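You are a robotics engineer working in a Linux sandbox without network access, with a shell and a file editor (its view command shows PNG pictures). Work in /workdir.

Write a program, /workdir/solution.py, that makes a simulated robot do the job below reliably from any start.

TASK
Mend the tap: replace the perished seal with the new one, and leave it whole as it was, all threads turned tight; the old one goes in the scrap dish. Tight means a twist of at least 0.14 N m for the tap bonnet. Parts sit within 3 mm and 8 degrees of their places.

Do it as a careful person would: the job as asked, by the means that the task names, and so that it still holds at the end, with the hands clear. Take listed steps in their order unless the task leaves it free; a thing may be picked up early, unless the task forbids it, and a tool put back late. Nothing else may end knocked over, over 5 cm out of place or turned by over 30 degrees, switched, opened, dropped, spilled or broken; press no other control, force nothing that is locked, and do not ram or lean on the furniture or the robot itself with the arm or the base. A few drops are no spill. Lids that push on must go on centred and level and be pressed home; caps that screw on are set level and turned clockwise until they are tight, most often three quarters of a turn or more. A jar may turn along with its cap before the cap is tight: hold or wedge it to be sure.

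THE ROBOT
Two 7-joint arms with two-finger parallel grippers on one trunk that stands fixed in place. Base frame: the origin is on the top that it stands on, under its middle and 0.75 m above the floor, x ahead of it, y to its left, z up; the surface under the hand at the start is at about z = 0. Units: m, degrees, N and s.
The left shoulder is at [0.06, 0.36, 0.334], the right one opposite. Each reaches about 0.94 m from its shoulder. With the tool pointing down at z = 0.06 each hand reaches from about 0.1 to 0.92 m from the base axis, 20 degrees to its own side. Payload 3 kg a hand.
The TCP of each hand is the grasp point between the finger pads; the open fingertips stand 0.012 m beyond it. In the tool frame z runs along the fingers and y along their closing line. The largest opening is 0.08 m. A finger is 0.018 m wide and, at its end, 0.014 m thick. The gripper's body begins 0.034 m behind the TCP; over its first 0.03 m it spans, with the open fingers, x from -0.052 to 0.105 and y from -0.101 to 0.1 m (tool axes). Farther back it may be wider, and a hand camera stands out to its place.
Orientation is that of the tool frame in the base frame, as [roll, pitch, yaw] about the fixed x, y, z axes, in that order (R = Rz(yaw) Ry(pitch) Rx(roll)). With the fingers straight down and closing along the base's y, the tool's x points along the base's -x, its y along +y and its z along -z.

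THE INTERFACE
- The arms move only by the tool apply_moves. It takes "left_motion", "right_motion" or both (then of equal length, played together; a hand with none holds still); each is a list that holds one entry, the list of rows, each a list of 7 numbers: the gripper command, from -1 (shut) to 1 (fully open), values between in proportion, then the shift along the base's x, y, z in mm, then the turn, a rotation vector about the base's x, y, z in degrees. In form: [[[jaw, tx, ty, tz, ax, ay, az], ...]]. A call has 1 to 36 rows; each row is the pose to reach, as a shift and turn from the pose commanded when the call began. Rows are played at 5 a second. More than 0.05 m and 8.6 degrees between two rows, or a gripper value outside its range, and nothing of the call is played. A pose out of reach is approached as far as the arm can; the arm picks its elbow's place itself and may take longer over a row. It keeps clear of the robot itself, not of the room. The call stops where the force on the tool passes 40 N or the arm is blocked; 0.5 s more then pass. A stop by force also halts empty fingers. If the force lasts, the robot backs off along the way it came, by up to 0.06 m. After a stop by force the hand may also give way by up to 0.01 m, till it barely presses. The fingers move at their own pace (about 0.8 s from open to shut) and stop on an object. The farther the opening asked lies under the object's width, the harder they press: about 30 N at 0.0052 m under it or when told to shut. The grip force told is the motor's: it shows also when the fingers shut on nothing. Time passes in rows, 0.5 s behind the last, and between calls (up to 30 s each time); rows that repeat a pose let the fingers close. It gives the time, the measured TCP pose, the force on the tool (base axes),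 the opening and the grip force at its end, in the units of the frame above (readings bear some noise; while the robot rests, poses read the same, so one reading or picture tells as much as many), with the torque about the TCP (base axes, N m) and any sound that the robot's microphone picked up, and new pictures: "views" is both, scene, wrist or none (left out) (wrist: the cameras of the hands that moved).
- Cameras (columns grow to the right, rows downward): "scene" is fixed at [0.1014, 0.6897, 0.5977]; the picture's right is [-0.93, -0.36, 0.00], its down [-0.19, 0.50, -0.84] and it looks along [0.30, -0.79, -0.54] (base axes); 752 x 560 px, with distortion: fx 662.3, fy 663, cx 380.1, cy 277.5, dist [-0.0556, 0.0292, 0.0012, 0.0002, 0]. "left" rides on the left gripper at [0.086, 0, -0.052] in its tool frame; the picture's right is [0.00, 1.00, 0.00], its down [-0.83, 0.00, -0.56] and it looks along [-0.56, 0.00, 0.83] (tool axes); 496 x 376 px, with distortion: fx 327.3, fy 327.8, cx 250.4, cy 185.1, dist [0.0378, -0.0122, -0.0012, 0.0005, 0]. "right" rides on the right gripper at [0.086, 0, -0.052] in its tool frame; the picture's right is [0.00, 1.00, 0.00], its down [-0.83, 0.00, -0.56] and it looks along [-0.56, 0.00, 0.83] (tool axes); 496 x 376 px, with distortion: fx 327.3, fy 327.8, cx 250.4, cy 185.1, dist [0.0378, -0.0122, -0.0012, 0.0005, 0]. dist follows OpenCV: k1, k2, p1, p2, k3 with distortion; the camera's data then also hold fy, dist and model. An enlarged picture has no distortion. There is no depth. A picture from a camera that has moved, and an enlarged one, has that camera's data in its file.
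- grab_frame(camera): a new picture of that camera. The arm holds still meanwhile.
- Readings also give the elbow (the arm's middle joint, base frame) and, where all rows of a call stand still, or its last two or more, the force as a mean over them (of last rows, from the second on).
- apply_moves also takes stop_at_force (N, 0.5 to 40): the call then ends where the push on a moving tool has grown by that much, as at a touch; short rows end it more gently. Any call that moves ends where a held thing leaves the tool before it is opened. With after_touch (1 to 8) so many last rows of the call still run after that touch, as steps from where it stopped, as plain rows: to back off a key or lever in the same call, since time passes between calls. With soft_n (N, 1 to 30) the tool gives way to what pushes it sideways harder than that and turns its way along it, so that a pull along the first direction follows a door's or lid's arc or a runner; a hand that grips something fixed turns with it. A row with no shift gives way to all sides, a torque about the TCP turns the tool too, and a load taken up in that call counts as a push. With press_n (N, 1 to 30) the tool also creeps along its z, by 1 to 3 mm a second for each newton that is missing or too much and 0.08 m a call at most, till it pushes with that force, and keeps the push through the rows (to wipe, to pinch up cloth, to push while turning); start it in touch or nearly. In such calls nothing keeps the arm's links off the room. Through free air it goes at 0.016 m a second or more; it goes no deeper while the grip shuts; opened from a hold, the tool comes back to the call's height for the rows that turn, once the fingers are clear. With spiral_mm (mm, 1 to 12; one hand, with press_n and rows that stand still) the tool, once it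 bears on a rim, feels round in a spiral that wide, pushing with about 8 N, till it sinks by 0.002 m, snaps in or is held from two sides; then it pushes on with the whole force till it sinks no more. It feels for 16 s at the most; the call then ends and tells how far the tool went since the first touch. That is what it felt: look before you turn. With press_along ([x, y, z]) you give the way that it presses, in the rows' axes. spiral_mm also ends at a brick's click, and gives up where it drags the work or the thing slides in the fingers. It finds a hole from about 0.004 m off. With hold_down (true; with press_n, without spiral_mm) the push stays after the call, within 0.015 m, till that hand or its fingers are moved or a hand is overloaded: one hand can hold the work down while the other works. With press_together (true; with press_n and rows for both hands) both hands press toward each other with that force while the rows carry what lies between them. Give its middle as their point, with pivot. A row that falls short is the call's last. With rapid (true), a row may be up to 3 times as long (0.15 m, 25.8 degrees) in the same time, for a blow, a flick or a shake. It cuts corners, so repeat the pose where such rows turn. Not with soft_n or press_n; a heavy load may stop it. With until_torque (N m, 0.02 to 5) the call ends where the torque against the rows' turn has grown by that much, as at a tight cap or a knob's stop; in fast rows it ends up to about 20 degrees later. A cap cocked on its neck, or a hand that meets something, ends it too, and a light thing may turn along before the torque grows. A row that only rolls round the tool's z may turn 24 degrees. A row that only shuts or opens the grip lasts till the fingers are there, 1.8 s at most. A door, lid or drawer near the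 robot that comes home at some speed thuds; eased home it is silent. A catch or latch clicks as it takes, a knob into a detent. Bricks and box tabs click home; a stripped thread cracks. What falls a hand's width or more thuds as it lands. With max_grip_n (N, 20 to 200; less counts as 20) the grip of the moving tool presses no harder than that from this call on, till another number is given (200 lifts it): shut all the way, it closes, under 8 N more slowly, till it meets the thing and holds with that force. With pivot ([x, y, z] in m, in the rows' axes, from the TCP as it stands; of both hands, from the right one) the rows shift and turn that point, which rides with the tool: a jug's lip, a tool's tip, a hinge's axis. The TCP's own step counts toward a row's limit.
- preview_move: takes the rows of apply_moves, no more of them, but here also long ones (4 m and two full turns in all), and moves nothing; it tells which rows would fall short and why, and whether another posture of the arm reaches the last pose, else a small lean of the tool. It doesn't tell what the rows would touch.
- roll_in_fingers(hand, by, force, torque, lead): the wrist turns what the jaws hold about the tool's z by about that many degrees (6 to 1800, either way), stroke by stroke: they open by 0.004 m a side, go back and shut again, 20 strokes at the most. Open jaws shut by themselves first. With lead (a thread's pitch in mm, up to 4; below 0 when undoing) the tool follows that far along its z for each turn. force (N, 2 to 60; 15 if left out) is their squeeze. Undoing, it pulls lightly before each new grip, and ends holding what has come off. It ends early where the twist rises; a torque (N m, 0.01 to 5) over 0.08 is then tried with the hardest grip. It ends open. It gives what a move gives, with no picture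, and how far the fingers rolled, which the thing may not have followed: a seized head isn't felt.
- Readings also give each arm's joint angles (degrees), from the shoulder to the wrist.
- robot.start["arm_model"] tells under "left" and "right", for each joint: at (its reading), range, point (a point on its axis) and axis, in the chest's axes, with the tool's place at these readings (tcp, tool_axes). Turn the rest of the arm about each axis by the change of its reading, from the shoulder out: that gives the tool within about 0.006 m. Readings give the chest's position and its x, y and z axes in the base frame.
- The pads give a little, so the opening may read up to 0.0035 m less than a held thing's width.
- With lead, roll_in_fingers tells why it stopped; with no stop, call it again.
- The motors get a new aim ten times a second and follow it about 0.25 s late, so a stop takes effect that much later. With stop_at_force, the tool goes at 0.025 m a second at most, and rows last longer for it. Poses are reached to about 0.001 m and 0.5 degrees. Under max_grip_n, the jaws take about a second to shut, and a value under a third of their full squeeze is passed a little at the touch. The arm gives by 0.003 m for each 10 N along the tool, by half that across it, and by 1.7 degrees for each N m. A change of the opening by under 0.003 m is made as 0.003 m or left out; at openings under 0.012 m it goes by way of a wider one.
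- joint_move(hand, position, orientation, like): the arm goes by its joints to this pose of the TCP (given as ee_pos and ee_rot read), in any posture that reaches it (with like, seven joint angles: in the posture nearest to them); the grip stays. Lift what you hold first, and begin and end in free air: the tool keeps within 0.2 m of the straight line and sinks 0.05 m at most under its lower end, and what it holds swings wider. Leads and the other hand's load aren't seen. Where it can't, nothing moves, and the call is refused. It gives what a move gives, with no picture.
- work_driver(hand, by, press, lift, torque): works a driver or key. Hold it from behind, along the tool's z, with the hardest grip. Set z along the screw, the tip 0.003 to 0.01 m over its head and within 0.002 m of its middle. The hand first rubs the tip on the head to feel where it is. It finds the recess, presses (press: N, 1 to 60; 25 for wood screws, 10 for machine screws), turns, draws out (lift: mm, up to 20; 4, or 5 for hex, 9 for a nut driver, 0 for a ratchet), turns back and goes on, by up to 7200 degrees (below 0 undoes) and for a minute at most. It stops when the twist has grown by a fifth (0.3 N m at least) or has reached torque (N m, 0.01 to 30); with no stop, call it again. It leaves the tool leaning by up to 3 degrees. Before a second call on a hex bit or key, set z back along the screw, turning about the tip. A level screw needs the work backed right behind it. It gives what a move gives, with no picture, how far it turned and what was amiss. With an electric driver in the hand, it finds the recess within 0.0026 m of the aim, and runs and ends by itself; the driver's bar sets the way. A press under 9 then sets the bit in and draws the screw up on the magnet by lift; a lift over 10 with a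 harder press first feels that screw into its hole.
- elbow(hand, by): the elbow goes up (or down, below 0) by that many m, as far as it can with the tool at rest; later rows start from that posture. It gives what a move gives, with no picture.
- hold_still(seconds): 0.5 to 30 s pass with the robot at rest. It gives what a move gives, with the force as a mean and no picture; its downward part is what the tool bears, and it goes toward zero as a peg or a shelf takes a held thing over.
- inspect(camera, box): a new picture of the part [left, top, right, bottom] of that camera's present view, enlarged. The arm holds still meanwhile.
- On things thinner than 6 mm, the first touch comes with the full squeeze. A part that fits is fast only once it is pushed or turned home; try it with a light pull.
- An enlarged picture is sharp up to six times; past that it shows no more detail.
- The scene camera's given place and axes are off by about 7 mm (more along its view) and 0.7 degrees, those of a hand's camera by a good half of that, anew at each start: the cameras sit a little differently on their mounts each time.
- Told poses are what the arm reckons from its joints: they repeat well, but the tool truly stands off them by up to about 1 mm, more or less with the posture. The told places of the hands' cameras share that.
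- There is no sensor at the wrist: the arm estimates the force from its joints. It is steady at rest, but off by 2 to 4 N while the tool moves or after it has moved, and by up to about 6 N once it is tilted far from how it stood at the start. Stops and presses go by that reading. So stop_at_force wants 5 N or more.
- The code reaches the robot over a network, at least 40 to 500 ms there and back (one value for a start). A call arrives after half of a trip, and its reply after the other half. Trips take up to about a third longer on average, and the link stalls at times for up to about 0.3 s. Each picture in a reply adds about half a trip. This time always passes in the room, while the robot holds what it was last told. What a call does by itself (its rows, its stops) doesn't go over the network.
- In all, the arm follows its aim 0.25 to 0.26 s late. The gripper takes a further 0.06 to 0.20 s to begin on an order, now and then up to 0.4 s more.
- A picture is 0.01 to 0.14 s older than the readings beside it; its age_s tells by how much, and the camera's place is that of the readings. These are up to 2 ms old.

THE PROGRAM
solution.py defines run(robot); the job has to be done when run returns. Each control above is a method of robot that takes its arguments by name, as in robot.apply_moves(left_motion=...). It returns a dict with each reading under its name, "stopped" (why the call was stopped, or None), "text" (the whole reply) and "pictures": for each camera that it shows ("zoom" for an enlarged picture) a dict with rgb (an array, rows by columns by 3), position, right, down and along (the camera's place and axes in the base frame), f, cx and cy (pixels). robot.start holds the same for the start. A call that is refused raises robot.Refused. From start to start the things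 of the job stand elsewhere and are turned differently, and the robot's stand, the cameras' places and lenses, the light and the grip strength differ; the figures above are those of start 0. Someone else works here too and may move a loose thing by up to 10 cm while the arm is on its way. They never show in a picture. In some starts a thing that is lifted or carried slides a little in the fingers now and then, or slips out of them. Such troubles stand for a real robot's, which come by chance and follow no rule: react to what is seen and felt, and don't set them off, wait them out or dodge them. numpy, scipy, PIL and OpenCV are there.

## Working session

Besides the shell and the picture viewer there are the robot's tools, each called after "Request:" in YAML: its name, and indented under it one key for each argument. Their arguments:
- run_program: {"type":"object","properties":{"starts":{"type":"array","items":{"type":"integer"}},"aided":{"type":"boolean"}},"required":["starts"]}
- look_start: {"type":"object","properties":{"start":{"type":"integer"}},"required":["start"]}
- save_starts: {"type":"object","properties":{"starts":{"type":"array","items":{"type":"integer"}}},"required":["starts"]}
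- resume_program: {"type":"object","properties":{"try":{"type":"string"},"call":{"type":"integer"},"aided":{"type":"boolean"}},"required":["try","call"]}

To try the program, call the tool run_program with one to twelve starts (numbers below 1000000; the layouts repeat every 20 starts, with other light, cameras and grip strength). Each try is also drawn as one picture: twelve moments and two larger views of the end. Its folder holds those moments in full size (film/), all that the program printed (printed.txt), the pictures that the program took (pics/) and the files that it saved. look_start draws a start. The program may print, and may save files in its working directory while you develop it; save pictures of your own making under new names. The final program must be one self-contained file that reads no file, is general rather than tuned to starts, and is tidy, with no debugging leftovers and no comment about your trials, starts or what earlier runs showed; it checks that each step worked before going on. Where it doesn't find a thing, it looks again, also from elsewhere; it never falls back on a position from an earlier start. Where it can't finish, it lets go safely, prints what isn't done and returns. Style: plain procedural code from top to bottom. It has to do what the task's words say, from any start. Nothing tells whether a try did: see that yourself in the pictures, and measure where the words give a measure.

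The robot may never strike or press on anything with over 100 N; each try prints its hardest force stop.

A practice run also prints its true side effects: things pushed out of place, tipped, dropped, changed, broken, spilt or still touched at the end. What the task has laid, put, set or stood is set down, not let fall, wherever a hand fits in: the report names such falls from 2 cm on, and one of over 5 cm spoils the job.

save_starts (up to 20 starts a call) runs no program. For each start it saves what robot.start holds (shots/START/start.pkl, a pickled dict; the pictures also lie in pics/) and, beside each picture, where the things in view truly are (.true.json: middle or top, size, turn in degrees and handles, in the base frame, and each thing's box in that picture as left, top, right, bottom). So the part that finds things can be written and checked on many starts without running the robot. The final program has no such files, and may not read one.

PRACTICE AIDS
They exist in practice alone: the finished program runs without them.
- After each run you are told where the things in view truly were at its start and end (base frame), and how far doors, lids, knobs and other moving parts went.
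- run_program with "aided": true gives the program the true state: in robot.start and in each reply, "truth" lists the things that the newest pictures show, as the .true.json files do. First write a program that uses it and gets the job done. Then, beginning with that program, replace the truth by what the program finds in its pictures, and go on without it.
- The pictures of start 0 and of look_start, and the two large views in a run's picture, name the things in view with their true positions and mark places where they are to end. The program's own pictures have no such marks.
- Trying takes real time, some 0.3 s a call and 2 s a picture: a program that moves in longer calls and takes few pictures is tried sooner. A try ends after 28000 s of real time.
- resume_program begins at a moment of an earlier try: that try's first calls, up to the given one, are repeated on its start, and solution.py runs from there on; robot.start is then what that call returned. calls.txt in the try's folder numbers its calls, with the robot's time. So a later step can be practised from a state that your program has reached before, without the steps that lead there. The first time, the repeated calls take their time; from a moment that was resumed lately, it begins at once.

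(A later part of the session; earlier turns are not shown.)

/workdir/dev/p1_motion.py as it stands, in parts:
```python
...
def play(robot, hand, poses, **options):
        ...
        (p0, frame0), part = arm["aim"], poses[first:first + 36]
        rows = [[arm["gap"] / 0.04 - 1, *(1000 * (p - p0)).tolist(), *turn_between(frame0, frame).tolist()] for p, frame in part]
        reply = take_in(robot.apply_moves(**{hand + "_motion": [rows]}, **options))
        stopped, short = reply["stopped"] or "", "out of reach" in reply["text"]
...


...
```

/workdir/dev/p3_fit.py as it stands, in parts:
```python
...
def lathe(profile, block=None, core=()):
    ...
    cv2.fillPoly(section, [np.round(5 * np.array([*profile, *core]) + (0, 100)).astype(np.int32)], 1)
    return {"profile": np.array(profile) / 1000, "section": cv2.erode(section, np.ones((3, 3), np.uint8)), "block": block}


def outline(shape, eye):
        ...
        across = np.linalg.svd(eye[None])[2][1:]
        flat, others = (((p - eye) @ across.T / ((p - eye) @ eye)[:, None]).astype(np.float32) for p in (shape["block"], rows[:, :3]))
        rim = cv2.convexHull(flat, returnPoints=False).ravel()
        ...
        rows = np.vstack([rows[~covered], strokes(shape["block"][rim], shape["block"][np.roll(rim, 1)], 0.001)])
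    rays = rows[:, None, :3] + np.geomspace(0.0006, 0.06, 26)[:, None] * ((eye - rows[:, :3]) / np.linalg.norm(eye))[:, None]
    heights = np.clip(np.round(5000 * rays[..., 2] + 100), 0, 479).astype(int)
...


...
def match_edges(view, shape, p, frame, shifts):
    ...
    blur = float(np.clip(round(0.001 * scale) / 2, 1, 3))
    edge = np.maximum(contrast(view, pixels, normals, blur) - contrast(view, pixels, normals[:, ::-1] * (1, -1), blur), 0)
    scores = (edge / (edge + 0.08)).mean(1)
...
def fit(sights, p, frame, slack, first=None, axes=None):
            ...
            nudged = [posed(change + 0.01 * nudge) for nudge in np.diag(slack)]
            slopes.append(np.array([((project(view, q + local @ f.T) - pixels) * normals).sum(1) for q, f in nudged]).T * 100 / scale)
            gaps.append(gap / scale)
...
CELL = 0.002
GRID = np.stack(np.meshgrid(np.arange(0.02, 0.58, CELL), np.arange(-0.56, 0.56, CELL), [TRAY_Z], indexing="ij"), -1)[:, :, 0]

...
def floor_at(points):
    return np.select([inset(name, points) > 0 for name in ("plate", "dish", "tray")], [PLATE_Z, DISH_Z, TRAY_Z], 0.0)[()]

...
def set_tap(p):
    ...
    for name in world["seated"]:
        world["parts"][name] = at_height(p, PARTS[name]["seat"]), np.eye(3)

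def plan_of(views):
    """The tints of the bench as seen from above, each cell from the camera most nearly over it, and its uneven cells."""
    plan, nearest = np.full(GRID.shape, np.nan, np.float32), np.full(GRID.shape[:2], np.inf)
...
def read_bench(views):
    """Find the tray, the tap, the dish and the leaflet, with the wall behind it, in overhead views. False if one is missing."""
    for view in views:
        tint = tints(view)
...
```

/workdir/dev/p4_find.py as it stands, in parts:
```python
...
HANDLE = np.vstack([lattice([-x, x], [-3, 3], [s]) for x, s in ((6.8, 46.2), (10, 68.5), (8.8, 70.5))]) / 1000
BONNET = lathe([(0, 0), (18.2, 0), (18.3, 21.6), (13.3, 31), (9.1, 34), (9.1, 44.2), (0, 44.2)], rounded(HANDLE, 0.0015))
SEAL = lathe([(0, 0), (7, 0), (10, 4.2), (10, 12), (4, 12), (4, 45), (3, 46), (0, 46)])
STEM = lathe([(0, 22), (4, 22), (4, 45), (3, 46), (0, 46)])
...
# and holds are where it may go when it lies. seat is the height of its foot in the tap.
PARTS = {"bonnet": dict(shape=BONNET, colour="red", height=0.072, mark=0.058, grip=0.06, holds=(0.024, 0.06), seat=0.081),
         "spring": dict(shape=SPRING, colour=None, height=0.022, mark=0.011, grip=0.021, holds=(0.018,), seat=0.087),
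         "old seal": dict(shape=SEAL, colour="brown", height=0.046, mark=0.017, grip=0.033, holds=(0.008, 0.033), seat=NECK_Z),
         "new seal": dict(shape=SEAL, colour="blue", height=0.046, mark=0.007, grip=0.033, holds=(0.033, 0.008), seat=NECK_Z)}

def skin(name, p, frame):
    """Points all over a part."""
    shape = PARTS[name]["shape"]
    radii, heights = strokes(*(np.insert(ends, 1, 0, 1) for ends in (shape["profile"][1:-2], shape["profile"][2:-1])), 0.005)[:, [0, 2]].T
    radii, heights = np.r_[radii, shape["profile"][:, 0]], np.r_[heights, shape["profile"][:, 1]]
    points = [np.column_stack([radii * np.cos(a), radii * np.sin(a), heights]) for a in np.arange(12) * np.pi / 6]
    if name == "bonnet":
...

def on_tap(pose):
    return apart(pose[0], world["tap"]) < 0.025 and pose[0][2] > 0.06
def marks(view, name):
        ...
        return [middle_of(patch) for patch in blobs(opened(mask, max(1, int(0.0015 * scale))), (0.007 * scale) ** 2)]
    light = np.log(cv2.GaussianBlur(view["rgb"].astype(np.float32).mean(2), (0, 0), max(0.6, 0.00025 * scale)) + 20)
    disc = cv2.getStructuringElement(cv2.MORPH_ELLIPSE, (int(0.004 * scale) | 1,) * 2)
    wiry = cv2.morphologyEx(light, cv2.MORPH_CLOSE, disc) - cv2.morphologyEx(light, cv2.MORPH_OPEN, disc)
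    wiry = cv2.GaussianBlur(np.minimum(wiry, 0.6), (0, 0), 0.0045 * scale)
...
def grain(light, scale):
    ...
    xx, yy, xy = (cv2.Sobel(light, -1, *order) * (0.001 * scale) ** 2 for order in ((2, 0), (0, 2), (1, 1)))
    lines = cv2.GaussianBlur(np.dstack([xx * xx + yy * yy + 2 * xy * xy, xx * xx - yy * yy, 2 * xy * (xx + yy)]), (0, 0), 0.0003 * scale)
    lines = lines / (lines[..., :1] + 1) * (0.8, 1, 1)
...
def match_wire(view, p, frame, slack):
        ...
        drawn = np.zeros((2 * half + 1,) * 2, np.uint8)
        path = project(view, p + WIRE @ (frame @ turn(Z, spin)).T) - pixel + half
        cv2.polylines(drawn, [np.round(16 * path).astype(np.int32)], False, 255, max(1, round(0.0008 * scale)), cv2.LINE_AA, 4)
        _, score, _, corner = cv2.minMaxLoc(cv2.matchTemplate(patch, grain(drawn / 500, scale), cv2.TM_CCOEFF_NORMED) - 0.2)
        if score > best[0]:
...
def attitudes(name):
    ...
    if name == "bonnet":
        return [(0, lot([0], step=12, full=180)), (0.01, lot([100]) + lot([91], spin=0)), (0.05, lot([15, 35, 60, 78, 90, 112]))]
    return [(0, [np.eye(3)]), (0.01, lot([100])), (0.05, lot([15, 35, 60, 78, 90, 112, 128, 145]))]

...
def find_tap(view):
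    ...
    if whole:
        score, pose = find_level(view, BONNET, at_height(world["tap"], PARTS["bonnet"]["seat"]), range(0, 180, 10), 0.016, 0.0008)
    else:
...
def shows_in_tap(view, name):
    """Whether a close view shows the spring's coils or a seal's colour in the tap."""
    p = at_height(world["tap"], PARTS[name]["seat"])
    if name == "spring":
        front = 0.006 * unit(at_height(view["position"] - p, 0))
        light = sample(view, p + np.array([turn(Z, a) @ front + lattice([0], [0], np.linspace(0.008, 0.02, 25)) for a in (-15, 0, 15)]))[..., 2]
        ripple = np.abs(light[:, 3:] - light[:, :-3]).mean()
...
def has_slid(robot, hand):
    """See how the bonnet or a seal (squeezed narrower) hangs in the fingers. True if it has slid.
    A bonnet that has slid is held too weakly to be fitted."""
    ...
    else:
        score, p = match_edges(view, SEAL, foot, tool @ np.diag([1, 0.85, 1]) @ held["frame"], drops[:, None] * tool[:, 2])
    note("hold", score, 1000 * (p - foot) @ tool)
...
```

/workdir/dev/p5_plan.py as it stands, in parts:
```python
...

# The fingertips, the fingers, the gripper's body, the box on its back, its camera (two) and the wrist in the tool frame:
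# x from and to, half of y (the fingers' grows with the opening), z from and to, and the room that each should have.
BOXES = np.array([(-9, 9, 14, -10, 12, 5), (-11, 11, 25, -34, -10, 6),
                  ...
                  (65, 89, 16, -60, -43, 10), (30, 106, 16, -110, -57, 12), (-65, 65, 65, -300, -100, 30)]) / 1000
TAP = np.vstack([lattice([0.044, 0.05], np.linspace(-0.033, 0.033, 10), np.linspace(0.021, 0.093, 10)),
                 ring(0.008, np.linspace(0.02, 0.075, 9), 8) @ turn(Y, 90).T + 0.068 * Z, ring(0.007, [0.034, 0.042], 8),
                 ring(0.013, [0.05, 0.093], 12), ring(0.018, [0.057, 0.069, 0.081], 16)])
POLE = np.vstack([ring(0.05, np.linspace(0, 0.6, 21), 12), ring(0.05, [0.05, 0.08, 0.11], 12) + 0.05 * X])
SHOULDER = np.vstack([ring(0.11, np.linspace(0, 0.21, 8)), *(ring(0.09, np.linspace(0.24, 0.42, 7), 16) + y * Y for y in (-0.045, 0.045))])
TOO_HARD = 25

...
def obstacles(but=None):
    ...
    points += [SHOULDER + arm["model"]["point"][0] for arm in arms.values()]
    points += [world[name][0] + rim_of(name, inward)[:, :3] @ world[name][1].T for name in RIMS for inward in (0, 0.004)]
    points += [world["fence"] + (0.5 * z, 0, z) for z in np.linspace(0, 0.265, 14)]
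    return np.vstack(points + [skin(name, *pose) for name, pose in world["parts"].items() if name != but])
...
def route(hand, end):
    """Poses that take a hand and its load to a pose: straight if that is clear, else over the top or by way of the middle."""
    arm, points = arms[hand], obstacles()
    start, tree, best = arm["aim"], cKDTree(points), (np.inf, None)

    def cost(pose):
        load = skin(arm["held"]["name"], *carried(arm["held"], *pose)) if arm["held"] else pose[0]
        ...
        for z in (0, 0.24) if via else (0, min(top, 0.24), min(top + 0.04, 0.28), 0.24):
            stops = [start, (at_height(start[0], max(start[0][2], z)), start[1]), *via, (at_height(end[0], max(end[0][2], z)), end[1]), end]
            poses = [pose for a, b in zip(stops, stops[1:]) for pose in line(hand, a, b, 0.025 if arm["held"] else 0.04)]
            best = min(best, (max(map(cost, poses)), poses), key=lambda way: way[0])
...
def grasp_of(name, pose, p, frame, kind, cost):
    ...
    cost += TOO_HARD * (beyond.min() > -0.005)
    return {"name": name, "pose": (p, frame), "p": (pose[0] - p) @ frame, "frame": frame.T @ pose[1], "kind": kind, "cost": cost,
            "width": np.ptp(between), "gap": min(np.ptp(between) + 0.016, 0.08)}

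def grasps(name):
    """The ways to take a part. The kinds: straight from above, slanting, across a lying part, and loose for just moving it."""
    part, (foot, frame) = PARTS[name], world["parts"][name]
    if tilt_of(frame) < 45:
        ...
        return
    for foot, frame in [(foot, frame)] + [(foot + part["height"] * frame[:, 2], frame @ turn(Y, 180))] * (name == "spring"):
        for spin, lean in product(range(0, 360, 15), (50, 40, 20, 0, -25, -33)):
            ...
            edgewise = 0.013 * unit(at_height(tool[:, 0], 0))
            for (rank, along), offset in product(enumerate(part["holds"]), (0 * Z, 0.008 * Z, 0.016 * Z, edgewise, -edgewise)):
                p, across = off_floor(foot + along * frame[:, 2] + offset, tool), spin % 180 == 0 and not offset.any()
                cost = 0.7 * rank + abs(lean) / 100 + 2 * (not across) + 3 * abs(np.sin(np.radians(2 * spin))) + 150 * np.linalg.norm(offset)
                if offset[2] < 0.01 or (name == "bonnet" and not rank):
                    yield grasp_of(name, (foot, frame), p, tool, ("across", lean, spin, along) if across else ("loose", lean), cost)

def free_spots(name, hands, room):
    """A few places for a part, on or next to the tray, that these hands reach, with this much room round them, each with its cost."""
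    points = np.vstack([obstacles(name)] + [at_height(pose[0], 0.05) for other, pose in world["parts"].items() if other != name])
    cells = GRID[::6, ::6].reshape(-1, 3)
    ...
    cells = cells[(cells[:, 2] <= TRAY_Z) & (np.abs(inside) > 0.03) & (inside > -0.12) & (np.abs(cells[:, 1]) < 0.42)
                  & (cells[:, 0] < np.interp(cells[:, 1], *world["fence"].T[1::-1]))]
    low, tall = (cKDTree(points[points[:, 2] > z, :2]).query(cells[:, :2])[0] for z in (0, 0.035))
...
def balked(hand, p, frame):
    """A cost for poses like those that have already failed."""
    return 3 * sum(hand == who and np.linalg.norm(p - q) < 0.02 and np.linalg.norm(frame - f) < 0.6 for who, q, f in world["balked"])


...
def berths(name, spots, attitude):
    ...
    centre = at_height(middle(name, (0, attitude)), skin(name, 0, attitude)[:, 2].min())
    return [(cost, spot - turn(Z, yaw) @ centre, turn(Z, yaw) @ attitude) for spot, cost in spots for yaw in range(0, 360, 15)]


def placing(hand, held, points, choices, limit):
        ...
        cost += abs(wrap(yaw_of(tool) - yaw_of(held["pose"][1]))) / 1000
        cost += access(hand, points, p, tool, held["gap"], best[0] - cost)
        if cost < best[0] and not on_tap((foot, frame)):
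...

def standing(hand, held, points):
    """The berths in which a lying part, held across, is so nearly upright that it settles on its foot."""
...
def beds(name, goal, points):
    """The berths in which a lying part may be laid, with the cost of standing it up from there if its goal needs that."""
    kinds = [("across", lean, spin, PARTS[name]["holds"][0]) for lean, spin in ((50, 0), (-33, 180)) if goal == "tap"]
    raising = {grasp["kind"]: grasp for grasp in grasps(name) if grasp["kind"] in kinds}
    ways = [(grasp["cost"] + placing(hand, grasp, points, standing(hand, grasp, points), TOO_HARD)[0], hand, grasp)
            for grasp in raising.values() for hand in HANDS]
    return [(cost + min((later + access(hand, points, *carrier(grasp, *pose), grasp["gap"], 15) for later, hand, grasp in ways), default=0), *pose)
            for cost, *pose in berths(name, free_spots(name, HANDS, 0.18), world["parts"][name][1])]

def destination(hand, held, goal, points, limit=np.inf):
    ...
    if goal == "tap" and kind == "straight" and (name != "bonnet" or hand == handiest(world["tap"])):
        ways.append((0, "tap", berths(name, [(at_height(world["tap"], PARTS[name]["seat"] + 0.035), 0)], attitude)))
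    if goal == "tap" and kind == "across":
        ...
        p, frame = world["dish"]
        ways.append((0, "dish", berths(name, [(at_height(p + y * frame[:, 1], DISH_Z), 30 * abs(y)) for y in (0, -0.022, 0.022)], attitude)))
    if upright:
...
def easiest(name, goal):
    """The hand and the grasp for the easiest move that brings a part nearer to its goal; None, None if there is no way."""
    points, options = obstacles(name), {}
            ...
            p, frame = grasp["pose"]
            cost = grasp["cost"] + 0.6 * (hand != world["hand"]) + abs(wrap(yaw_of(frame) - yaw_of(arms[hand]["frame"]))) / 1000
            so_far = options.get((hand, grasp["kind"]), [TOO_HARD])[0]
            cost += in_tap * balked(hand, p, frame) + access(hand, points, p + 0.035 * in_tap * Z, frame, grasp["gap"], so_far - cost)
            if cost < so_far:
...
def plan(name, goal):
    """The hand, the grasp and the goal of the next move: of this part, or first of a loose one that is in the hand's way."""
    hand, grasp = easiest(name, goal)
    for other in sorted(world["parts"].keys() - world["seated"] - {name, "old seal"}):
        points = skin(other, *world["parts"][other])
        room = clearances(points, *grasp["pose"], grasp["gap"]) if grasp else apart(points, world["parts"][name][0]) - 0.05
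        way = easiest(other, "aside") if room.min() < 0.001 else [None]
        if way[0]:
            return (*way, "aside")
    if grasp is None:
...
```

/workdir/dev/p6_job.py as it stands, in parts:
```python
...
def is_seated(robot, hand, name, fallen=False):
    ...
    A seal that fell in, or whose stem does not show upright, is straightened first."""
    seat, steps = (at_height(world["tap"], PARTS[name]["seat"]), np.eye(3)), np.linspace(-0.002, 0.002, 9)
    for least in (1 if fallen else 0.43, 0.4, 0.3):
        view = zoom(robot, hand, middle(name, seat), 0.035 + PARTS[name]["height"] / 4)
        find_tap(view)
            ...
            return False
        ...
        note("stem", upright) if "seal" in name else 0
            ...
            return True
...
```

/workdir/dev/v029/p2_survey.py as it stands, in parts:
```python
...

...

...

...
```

```bash
cd /workdir/dev; export OMP_NUM_THREADS=1 OPENBLAS_NUM_THREADS=1; mkdir -p v039; cp p[1-6]*.py v039/
cat > reg.py <<'E'
"""Regression: perception on stored pictures and planning on random cases."""
import sys; sys.argv=['',3,1]
from t24 import *
for i in range(5):
    r,name,loc,way=case(rng); print(sequence(name,'dish' if name=='old seal' else 'tap'))
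    h=handiest(world['tap']); arms[h]['held']=None; print(len(route(h,rest(h))), np.round(viewpoint(h,world['tap']+.1*Z,30)[0],4))
for r in runs('039_start2[48]'):
    d=load(r); wides=[]
    for e in d['log']:
        if not e['reply'].get('pictures'): continue
        v=restore(d,e); NOTES.clear()
        if e['who'].endswith('look_at/zoom'):
            name=min(world['parts'],key=lambda n:apart(middle(n,world['parts'][n]),v['tool'][0])); s,p=sight([v],name,middle(name,world['parts'][name])); print(e['n'],name,round(float(s),4),p and np.round(p[0],5))
        elif e['who'].endswith('is_seated/zoom'):
            find_tap(v); print(e['n'],[bool(shows_in_tap(v,n)) for n in ('spring','old seal','new seal')],np.round(world['tap'],5),NOTES[1:])
        elif e['who'].endswith('survey/wide'):
            wides.append(v)
            if len(wides)==2: print(e['n'],read_bench(wides),np.round(world['dish'][0],5),len(world['bumps']),world['wall']); wides=[]
E
python reg.py > /tmp/reg0.txt; wc -l /tmp/reg0.txt
cat > /tmp/wrap.py <<'E'
def sub(f, pairs):
    s=open(f).read()
    for a,b in pairs:
        assert s.count(a)==1,(f,a,s.count(a))
        s=s.replace(a,b)
    open(f,'w').write(s)
sub('p1_motion.py',[('.tolist()] for p, frame in part]','.tolist()]\n                for p, frame in part]')])
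sub('p2_survey.py',[
('''    view = {"hand": hand, "tool": (arm["p"], arm["frame"]), "rgb": picture["rgb"], "dist": np.array(picture.get("dist", np.zeros(5))),
            "focal": np.array([picture["f"], picture.get("fy", picture["f"])]), "centre": np.array([picture["cx"], picture["cy"]])}''',
'''    view = {"hand": hand, "tool": (arm["p"], arm["frame"]), "rgb": picture["rgb"],
            "focal": np.array([picture["f"], picture.get("fy", picture["f"])]),
            "centre": np.array([picture["cx"], picture["cy"]]), "dist": np.array(picture.get("dist", np.zeros(5)))}'''),
('''    logs = np.log(cv2.GaussianBlur(view["rgb"].astype(np.float32), (0, 0), blur) + 4)''','''    red, green, blue = cv2.split(np.log(cv2.GaussianBlur(view["rgb"].astype(np.float32), (0, 0), blur) + 4))'''),
('[logs[..., 0] - logs[..., 1] - cast[0], logs[..., 2] - logs[..., 1] - cast[1], logs[..., 1]]','[red - green - cast[0], blue - green - cast[1], green]'),
('''def opened(mask, size):
    return cv2.morphologyEx(mask.astype(np.uint8), cv2.MORPH_OPEN, cv2.getStructuringElement(cv2.MORPH_ELLIPSE, (size, size))) > 0''',
'''def disc(size):
    return cv2.getStructuringElement(cv2.MORPH_ELLIPSE, (size, size))


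def opened(mask, size):
    return cv2.morphologyEx(mask.astype(np.uint8), cv2.MORPH_OPEN, disc(size)) > 0''')])
sub('p3_fit.py',[
('''    return {"profile": np.array(profile) / 1000, "section": cv2.erode(section, np.ones((3, 3), np.uint8)), "block": block}''',
'''    section = cv2.erode(section, np.ones((3, 3), np.uint8))
    return {"profile": np.array(profile) / 1000, "section": section, "block": block}'''),
('.astype(np.float32) for p in (shape["block"], rows[:, :3]))','.astype(np.float32)\n                        for p in (shape["block"], rows[:, :3]))'),
('''    rays = rows[:, None, :3] + np.geomspace(0.0006, 0.06, 26)[:, None] * ((eye - rows[:, :3]) / np.linalg.norm(eye))[:, None]''',
'''    to_eye = (eye - rows[:, None, :3]) / np.linalg.norm(eye)
    rays = rows[:, None, :3] + np.geomspace(0.0006, 0.06, 26)[:, None] * to_eye'''),
('''    edge = np.maximum(contrast(view, pixels, normals, blur) - contrast(view, pixels, normals[:, ::-1] * (1, -1), blur), 0)''',
'''    across, along = (contrast(view, pixels, ways, blur) for ways in (normals, normals[:, ::-1] * (1, -1)))
    edge = np.maximum(across - along, 0)'''),
('''            slopes.append(np.array([((project(view, q + local @ f.T) - pixels) * normals).sum(1) for q, f in nudged]).T * 100 / scale)''',
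'''            moves = np.array([((project(view, q + local @ f.T) - pixels) * normals).sum(1) for q, f in nudged])
            slopes.append(moves.T * 100 / scale)'''),
('''GRID = np.stack(np.meshgrid(np.arange(0.02, 0.58, CELL), np.arange(-0.56, 0.56, CELL), [TRAY_Z], indexing="ij"), -1)[:, :, 0]''',
'''GRID = np.dstack(np.meshgrid(np.arange(0.02, 0.58, CELL), np.arange(-0.56, 0.56, CELL), [TRAY_Z], indexing="ij"))'''),
('''    return np.select([inset(name, points) > 0 for name in ("plate", "dish", "tray")], [PLATE_Z, DISH_Z, TRAY_Z], 0.0)[()]''',
'''    """The height of what a part would rest on at these points."""
    within = [inset(name, points) > 0 for name in ("plate", "dish", "tray")]
    return np.select(within, [PLATE_Z, DISH_Z, TRAY_Z], 0.0)[()]


def before_leaflet(points):
    return points[..., 0] < np.interp(points[..., 1], world["fence"][:, 1], world["fence"][:, 0])'''),
('"""The tints of the bench as seen from above, each cell from the camera most nearly over it, and its uneven cells."""','"""The tints of the bench from above, each cell from the camera most nearly over it, and its uneven cells."""'),
('"""Find the tray, the tap, the dish and the leaflet, with the wall behind it, in overhead views. False if one is missing."""','"""Find the tray, the tap, the dish and the leaflet, with the wall behind it, in overhead views.\n    False if one is missing."""')])
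sub('p4_find.py',[
('(9.1, 44.2), (0, 44.2)], rounded(HANDLE, 0.0015))','(9.1, 44.2), (0, 44.2)],\n               block=rounded(HANDLE, 0.0015))'),
('''PARTS = {"bonnet": dict(shape=BONNET, colour="red", height=0.072, mark=0.058, grip=0.06, holds=(0.024, 0.06), seat=0.081),
         "spring": dict(shape=SPRING, colour=None, height=0.022, mark=0.011, grip=0.021, holds=(0.018,), seat=0.087),
         "old seal": dict(shape=SEAL, colour="brown", height=0.046, mark=0.017, grip=0.033, holds=(0.008, 0.033), seat=NECK_Z),
         "new seal": dict(shape=SEAL, colour="blue", height=0.046, mark=0.007, grip=0.033, holds=(0.033, 0.008), seat=NECK_Z)}''',
'''PARTS = {"bonnet": dict(shape=BONNET, colour="red", height=0.072, seat=0.081,
                        mark=0.058, grip=0.06, holds=(0.024, 0.06)),
         "spring": dict(shape=SPRING, colour=None, height=0.022, seat=0.087,
                        mark=0.011, grip=0.021, holds=(0.018,)),
         "old seal": dict(shape=SEAL, colour="brown", height=0.046, seat=NECK_Z,
                          mark=0.017, grip=0.033, holds=(0.008, 0.033)),
         "new seal": dict(shape=SEAL, colour="blue", height=0.046, seat=NECK_Z,
                          mark=0.007, grip=0.033, holds=(0.033, 0.008))}'''),
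('''    shape = PARTS[name]["shape"]
    radii, heights = strokes(*(np.insert(ends, 1, 0, 1) for ends in (shape["profile"][1:-2], shape["profile"][2:-1])), 0.005)[:, [0, 2]].T
    radii, heights = np.r_[radii, shape["profile"][:, 0]], np.r_[heights, shape["profile"][:, 1]]
    points = [np.column_stack([radii * np.cos(a), radii * np.sin(a), heights]) for a in np.arange(12) * np.pi / 6]''',
'''    corners = np.insert(PARTS[name]["shape"]["profile"], 1, 0, axis=1)
    flank = np.vstack([strokes(corners[1:-2], corners[2:-1], 0.005)[:, :3], corners])
    points = [flank @ turn(Z, angle).T for angle in range(0, 360, 30)]'''),
('''    disc = cv2.getStructuringElement(cv2.MORPH_ELLIPSE, (int(0.004 * scale) | 1,) * 2)
    wiry = cv2.morphologyEx(light, cv2.MORPH_CLOSE, disc) - cv2.morphologyEx(light, cv2.MORPH_OPEN, disc)''',
'''    pitch = disc(int(0.004 * scale) | 1)
    wiry = cv2.morphologyEx(light, cv2.MORPH_CLOSE, pitch) - cv2.morphologyEx(light, cv2.MORPH_OPEN, pitch)'''),
('''    lines = cv2.GaussianBlur(np.dstack([xx * xx + yy * yy + 2 * xy * xy, xx * xx - yy * yy, 2 * xy * (xx + yy)]), (0, 0), 0.0003 * scale)''',
'''    lines = np.dstack([xx * xx + yy * yy + 2 * xy * xy, xx * xx - yy * yy, 2 * xy * (xx + yy)])
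    lines = cv2.GaussianBlur(lines, (0, 0), 0.0003 * scale)'''),
('''        path = project(view, p + WIRE @ (frame @ turn(Z, spin)).T) - pixel + half
        cv2.polylines(drawn, [np.round(16 * path).astype(np.int32)], False, 255, max(1, round(0.0008 * scale)), cv2.LINE_AA, 4)
        _, score, _, corner = cv2.minMaxLoc(cv2.matchTemplate(patch, grain(drawn / 500, scale), cv2.TM_CCOEFF_NORMED) - 0.2)''',
'''        path = np.round(16 * (project(view, p + WIRE @ (frame @ turn(Z, spin)).T) - pixel + half)).astype(np.int32)
        cv2.polylines(drawn, [path], False, 255, max(1, round(0.0008 * scale)), cv2.LINE_AA, 4)
        scores = cv2.matchTemplate(patch, grain(drawn / 500, scale), cv2.TM_CCOEFF_NORMED) - 0.2
        _, score, _, corner = cv2.minMaxLoc(scores)'''),
('lot([91], spin=0)), (0.05, lot(','lot([91], spin=0)),\n                (0.05, lot('),
('''        score, pose = find_level(view, BONNET, at_height(world["tap"], PARTS["bonnet"]["seat"]), range(0, 180, 10), 0.016, 0.0008)''',
'''        score, pose = find_level(view, BONNET, seat("bonnet"), range(0, 180, 10), 0.016, 0.0008)'''),
('''def on_tap(pose):''','''def seat(name):
    return at_height(world["tap"], PARTS[name]["seat"])


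def on_tap(pose):'''),
('''    p = at_height(world["tap"], PARTS[name]["seat"])
''','''    p = seat(name)
'''),
('''        light = sample(view, p + np.array([turn(Z, a) @ front + lattice([0], [0], np.linspace(0.008, 0.02, 25)) for a in (-15, 0, 15)]))[..., 2]''',
'''        column = p + lattice([0], [0], np.linspace(0.008, 0.02, 25))
        light = sample(view, np.array([column + turn(Z, angle) @ front for angle in (-15, 0, 15)]))[..., 2]'''),
('''        score, p = match_edges(view, SEAL, foot, tool @ np.diag([1, 0.85, 1]) @ held["frame"], drops[:, None] * tool[:, 2])''',
'''        squeezed = tool @ np.diag([1, 0.85, 1]) @ held["frame"]
        score, p = match_edges(view, SEAL, foot, squeezed, drops[:, None] * tool[:, 2])'''),
('or a seal (squeezed narrower) hangs','or a seal hangs')])
sub('p3_fit.py',[('at_height(p, PARTS[name]["seat"]), np.eye(3)','seat(name), np.eye(3)')])
sub('p5_plan.py',[
('''# The fingertips, the fingers, the gripper's body, the box on its back, its camera (two) and the wrist in the tool frame:
# x from and to, half of y (the fingers' grows with the opening), z from and to, and the room that each should have.''',
'''# The fingertips, the fingers, the gripper's body, the box on its back, its camera (two) and the wrist in the tool
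# frame: x from and to, half of y (the fingers' grows with the opening), z from and to, and the room that each wants.'''),
('''                 ring(0.008, np.linspace(0.02, 0.075, 9), 8) @ turn(Y, 90).T + 0.068 * Z, ring(0.007, [0.034, 0.042], 8),
                 ring(0.013, [0.05, 0.093], 12), ring(0.018, [0.057, 0.069, 0.081], 16)])''',
'''                 ring(0.008, np.linspace(0.02, 0.075, 9), 8) @ turn(Y, 90).T + 0.068 * Z,
                 ring(0.007, [0.034, 0.042], 8), ring(0.013, [0.05, 0.093], 12),
                 ring(0.018, [0.057, 0.069, 0.081], 16)])'''),
('''TAP = np.vstack(''','''
# Points on the tap with its bracket, on the pole between the arms and on an arm's shoulder.
TAP = np.vstack('''),
('np.linspace(0, 0.21, 8)), *(ring','np.linspace(0, 0.21, 8)),\n                      *(ring'),
('@ world[name][1].T for name in RIMS','@ world[name][1].T\n               for name in RIMS'),
('"""Poses that take a hand and its load to a pose: straight if that is clear, else over the top or by way of the middle."""','"""Poses that take a hand and its load to a pose: straight if that is clear, else over the top or by the middle."""'),
('''            stops = [start, (at_height(start[0], max(start[0][2], z)), start[1]), *via, (at_height(end[0], max(end[0][2], z)), end[1]), end]
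            poses = [pose for a, b in zip(stops, stops[1:]) for pose in line(hand, a, b, 0.025 if arm["held"] else 0.04)]''',
'''            over_start, over_end = ((at_height(p, max(p[2], z)), frame) for p, frame in (start, end))
            stops = [start, over_start, *via, over_end, end]
            poses = [pose for a, b in zip(stops, stops[1:]) for pose in line(hand, a, b, step)]'''),
('''    start, tree, best = arm["aim"], cKDTree(points), (np.inf, None)
''','''    start, tree, best = arm["aim"], cKDTree(points), (np.inf, None)
    step = 0.025 if arm["held"] else 0.04
'''),
('''frame.T @ pose[1], "kind": kind, "cost": cost,
            "width"''','''frame.T @ pose[1],
            "kind": kind, "cost": cost, "width"'''),
('"""The ways to take a part. The kinds: straight from above, slanting, across a lying part, and loose for just moving it."""','"""The ways to take a part. The kinds: straight from above, slanting, across a lying part,\n    and loose for just moving a lying part."""'),
('''    for foot, frame in [(foot, frame)] + [(foot + part["height"] * frame[:, 2], frame @ turn(Y, 180))] * (name == "spring"):''',
'''    other_way = foot + part["height"] * frame[:, 2], frame @ turn(Y, 180)
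    for foot, frame in [(foot, frame)] + [other_way] * (name == "spring"):'''),
('''            for (rank, along), offset in product(enumerate(part["holds"]), (0 * Z, 0.008 * Z, 0.016 * Z, edgewise, -edgewise)):
                p, across = off_floor(foot + along * frame[:, 2] + offset, tool), spin % 180 == 0 and not offset.any()
                cost = 0.7 * rank + abs(lean) / 100 + 2 * (not across) + 3 * abs(np.sin(np.radians(2 * spin))) + 150 * np.linalg.norm(offset)
                if offset[2] < 0.01 or (name == "bonnet" and not rank):
                    yield grasp_of(name, (foot, frame), p, tool, ("across", lean, spin, along) if across else ("loose", lean), cost)''',
'''            offsets = [0 * Z, 0.008 * Z, 0.016 * Z, edgewise, -edgewise]
            for (rank, along), offset in product(enumerate(part["holds"]), offsets):
                p, cost = off_floor(foot + along * frame[:, 2] + offset, tool), 0.7 * rank + abs(lean) / 100
                if spin % 180 == 0 and not offset.any():
                    yield grasp_of(name, (foot, frame), p, tool, ("across", lean, spin, along), cost)
                elif offset[2] < 0.01 or (name == "bonnet" and not rank):
                    cost += 2 + 3 * abs(np.sin(np.radians(2 * spin))) + 150 * np.linalg.norm(offset)
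                    yield grasp_of(name, (foot, frame), p, tool, ("loose", lean), cost)'''),
('''    """A few places for a part, on or next to the tray, that these hands reach, with this much room round them, each with its cost."""
    points = np.vstack([obstacles(name)] + [at_height(pose[0], 0.05) for other, pose in world["parts"].items() if other != name])''',
'''    """A few places for a part, on or next to the tray, that these hands reach and that have this much room round them,
    each with its cost."""
    others = [at_height(pose[0], 0.05) for other, pose in world["parts"].items() if other != name]
    points = np.vstack([obstacles(name), *others])'''),
('''& (cells[:, 0] < np.interp(cells[:, 1], *world["fence"].T[1::-1]))]''','& before_leaflet(cells)]'),
('< 0.6 for who, q, f','< 0.6\n                   for who, q, f'),
('@ attitude) for spot, cost in spots','@ attitude)\n            for spot, cost in spots'),
('def standing(hand, held, points):','def standing(hand, held):'),
('standing(hand, grasp, points)','standing(hand, grasp)'),('standing(hand, held, points)','standing(hand, held)'),
('"""The berths in which a lying part may be laid, with the cost of standing it up from there if its goal needs that."""','"""The berths in which a lying part may be laid, with the cost of standing it up from there if need be."""'),
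('''    return [(cost + min((later + access(hand, points, *carrier(grasp, *pose), grasp["gap"], 15) for later, hand, grasp in ways), default=0), *pose)
            for cost, *pose in berths(name, free_spots(name, HANDS, 0.18), world["parts"][name][1])]''',
'''    found = []
    for cost, *pose in berths(name, free_spots(name, HANDS, 0.18), world["parts"][name][1]):
        onward = [later + access(hand, points, *carrier(grasp, *pose), grasp["gap"], 15) for later, hand, grasp in ways]
        found.append((cost + min(onward, default=0), *pose))
    return found'''),
('''[(at_height(world["tap"], PARTS[name]["seat"] + 0.035), 0)]''','[(seat(name) + 0.035 * Z, 0)]'),
('''        ways.append((0, "dish", berths(name, [(at_height(p + y * frame[:, 1], DISH_Z), 30 * abs(y)) for y in (0, -0.022, 0.022)], attitude)))''',
'''        spots = [(at_height(p + y * frame[:, 1], DISH_Z), 30 * abs(y)) for y in (0, -0.022, 0.022)]
        ways.append((0, "dish", berths(name, spots, attitude)))'''),
('"""The hand and the grasp for the easiest move that brings a part nearer to its goal; None, None if there is no way."""','"""The hand and the grasp for the easiest move that brings a part nearer to its goal, or None for both."""'),
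('''            cost = grasp["cost"] + 0.6 * (hand != world["hand"]) + abs(wrap(yaw_of(frame) - yaw_of(arms[hand]["frame"]))) / 1000
''','''            cost = grasp["cost"] + 0.6 * (hand != world["hand"]) + in_tap * balked(hand, p, frame)
            cost += abs(wrap(yaw_of(frame) - yaw_of(arms[hand]["frame"]))) / 1000
'''),
('cost += in_tap * balked(hand, p, frame) + access(','cost += access('),
('"""The hand, the grasp and the goal of the next move: of this part, or first of a loose one that is in the hand\'s way."""','"""The hand, the grasp and the goal of the next move: of this part, or first of a loose one that is in the way."""'),
('''        room = clearances(points, *grasp["pose"], grasp["gap"]) if grasp else apart(points, world["parts"][name][0]) - 0.05
        way = easiest(other, "aside") if room.min() < 0.001 else [None]
        if way[0]:
            return (*way, "aside")''',
'''        room = clearances(points, *grasp["pose"], grasp["gap"]) if grasp else apart(points, foot) - 0.05
        if room.min() < 0.001:
            other_hand, other_grasp = easiest(other, "aside")
            if other_grasp:
                return other_hand, other_grasp, "aside"'''),
('''    hand, grasp = easiest(name, goal)
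''','''    hand, grasp = easiest(name, goal)
    foot = world["parts"][name][0]
''')])
sub('p6_job.py',[
('p[0] < np.interp(p[1], *world["fence"].T[1::-1])]','before_leaflet(p)]'),
('"""Turn the gripped bonnet till it lifts. A thread that has only just caught must be turned in a little before it comes off."""','"""Turn the gripped bonnet till it lifts.\n    A thread that has only just caught must be turned in a little before it comes off."""'),
('''"""Lower the held part into the tap; where it meets a rim too early, feel for the way in or try a little to the side.
    False if''','''"""Lower the held part into the tap; where it meets a rim too early, feel for the way in or try a little to the
    side. False if'''),
('''"spring": (0.128, 0.087, 0.0045), "bonnet"''','''"spring": (0.128, 0.087, 0.0045),
                           "bonnet"'''),
('''        patch = at_height(middle(name, carried(held, p, frame)), 0) + np.vstack([ring(r, TRAY_Z) for r in (0.005, 0.012, 0.02)])''',
'''        spot = at_height(middle(name, carried(held, p, frame)), 0)
        patch = spot + np.vstack([ring(radius, TRAY_Z) for radius in (0.005, 0.012, 0.02)])'''),
('floor_at(patch[0]) == TRAY_Z','floor_at(spot) == TRAY_Z'),
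('''    seat, steps = (at_height(world["tap"], PARTS[name]["seat"]), np.eye(3)), np.linspace(-0.002, 0.002, 9)
''','''    height, steps = PARTS[name]["height"], np.linspace(-0.002, 0.002, 9)
'''),
('middle(name, seat), 0.035 + PARTS[name]["height"] / 4)','seat(name) + height / 2 * Z, 0.035 + height / 4)'),
('''        upright = match_edges(view, STEM, at_height(world["tap"], NECK_Z), np.eye(3), lattice(steps, steps, [0]))[0]
        note("stem", upright) if "seal" in name else 0
        if "seal" not in name or upright > least:''',
'''        note("stem", match_edges(view, STEM, seat(name), np.eye(3), lattice(steps, steps, [0]))[0]) if "seal" in name else 0
        if "seal" not in name or match_edges(view, STEM, seat(name), np.eye(3), lattice(steps, steps, [0]))[0] > least:''')])
E
python /tmp/wrap.py && python reg.py > /tmp/reg1.txt; diff /tmp/reg0.txt /tmp/reg1.txt | cut -c1-200 | head; cd ..; python final.py
```

```text
49 /tmp/reg0.txt
unused set() undefined set() lines 1468 longest 120
```

```bash
cd /workdir && python final.py && wc -l solution.py && md5sum solution.py && ls runs | tail -5
```

```text
unused set() undefined set() lines 1468 longest 120
1468 solution.py
60cb30b178feac8927b2ea524ac55625  solution.py
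039_start26
039_start28
039_start29
039_start30
039_start31
```

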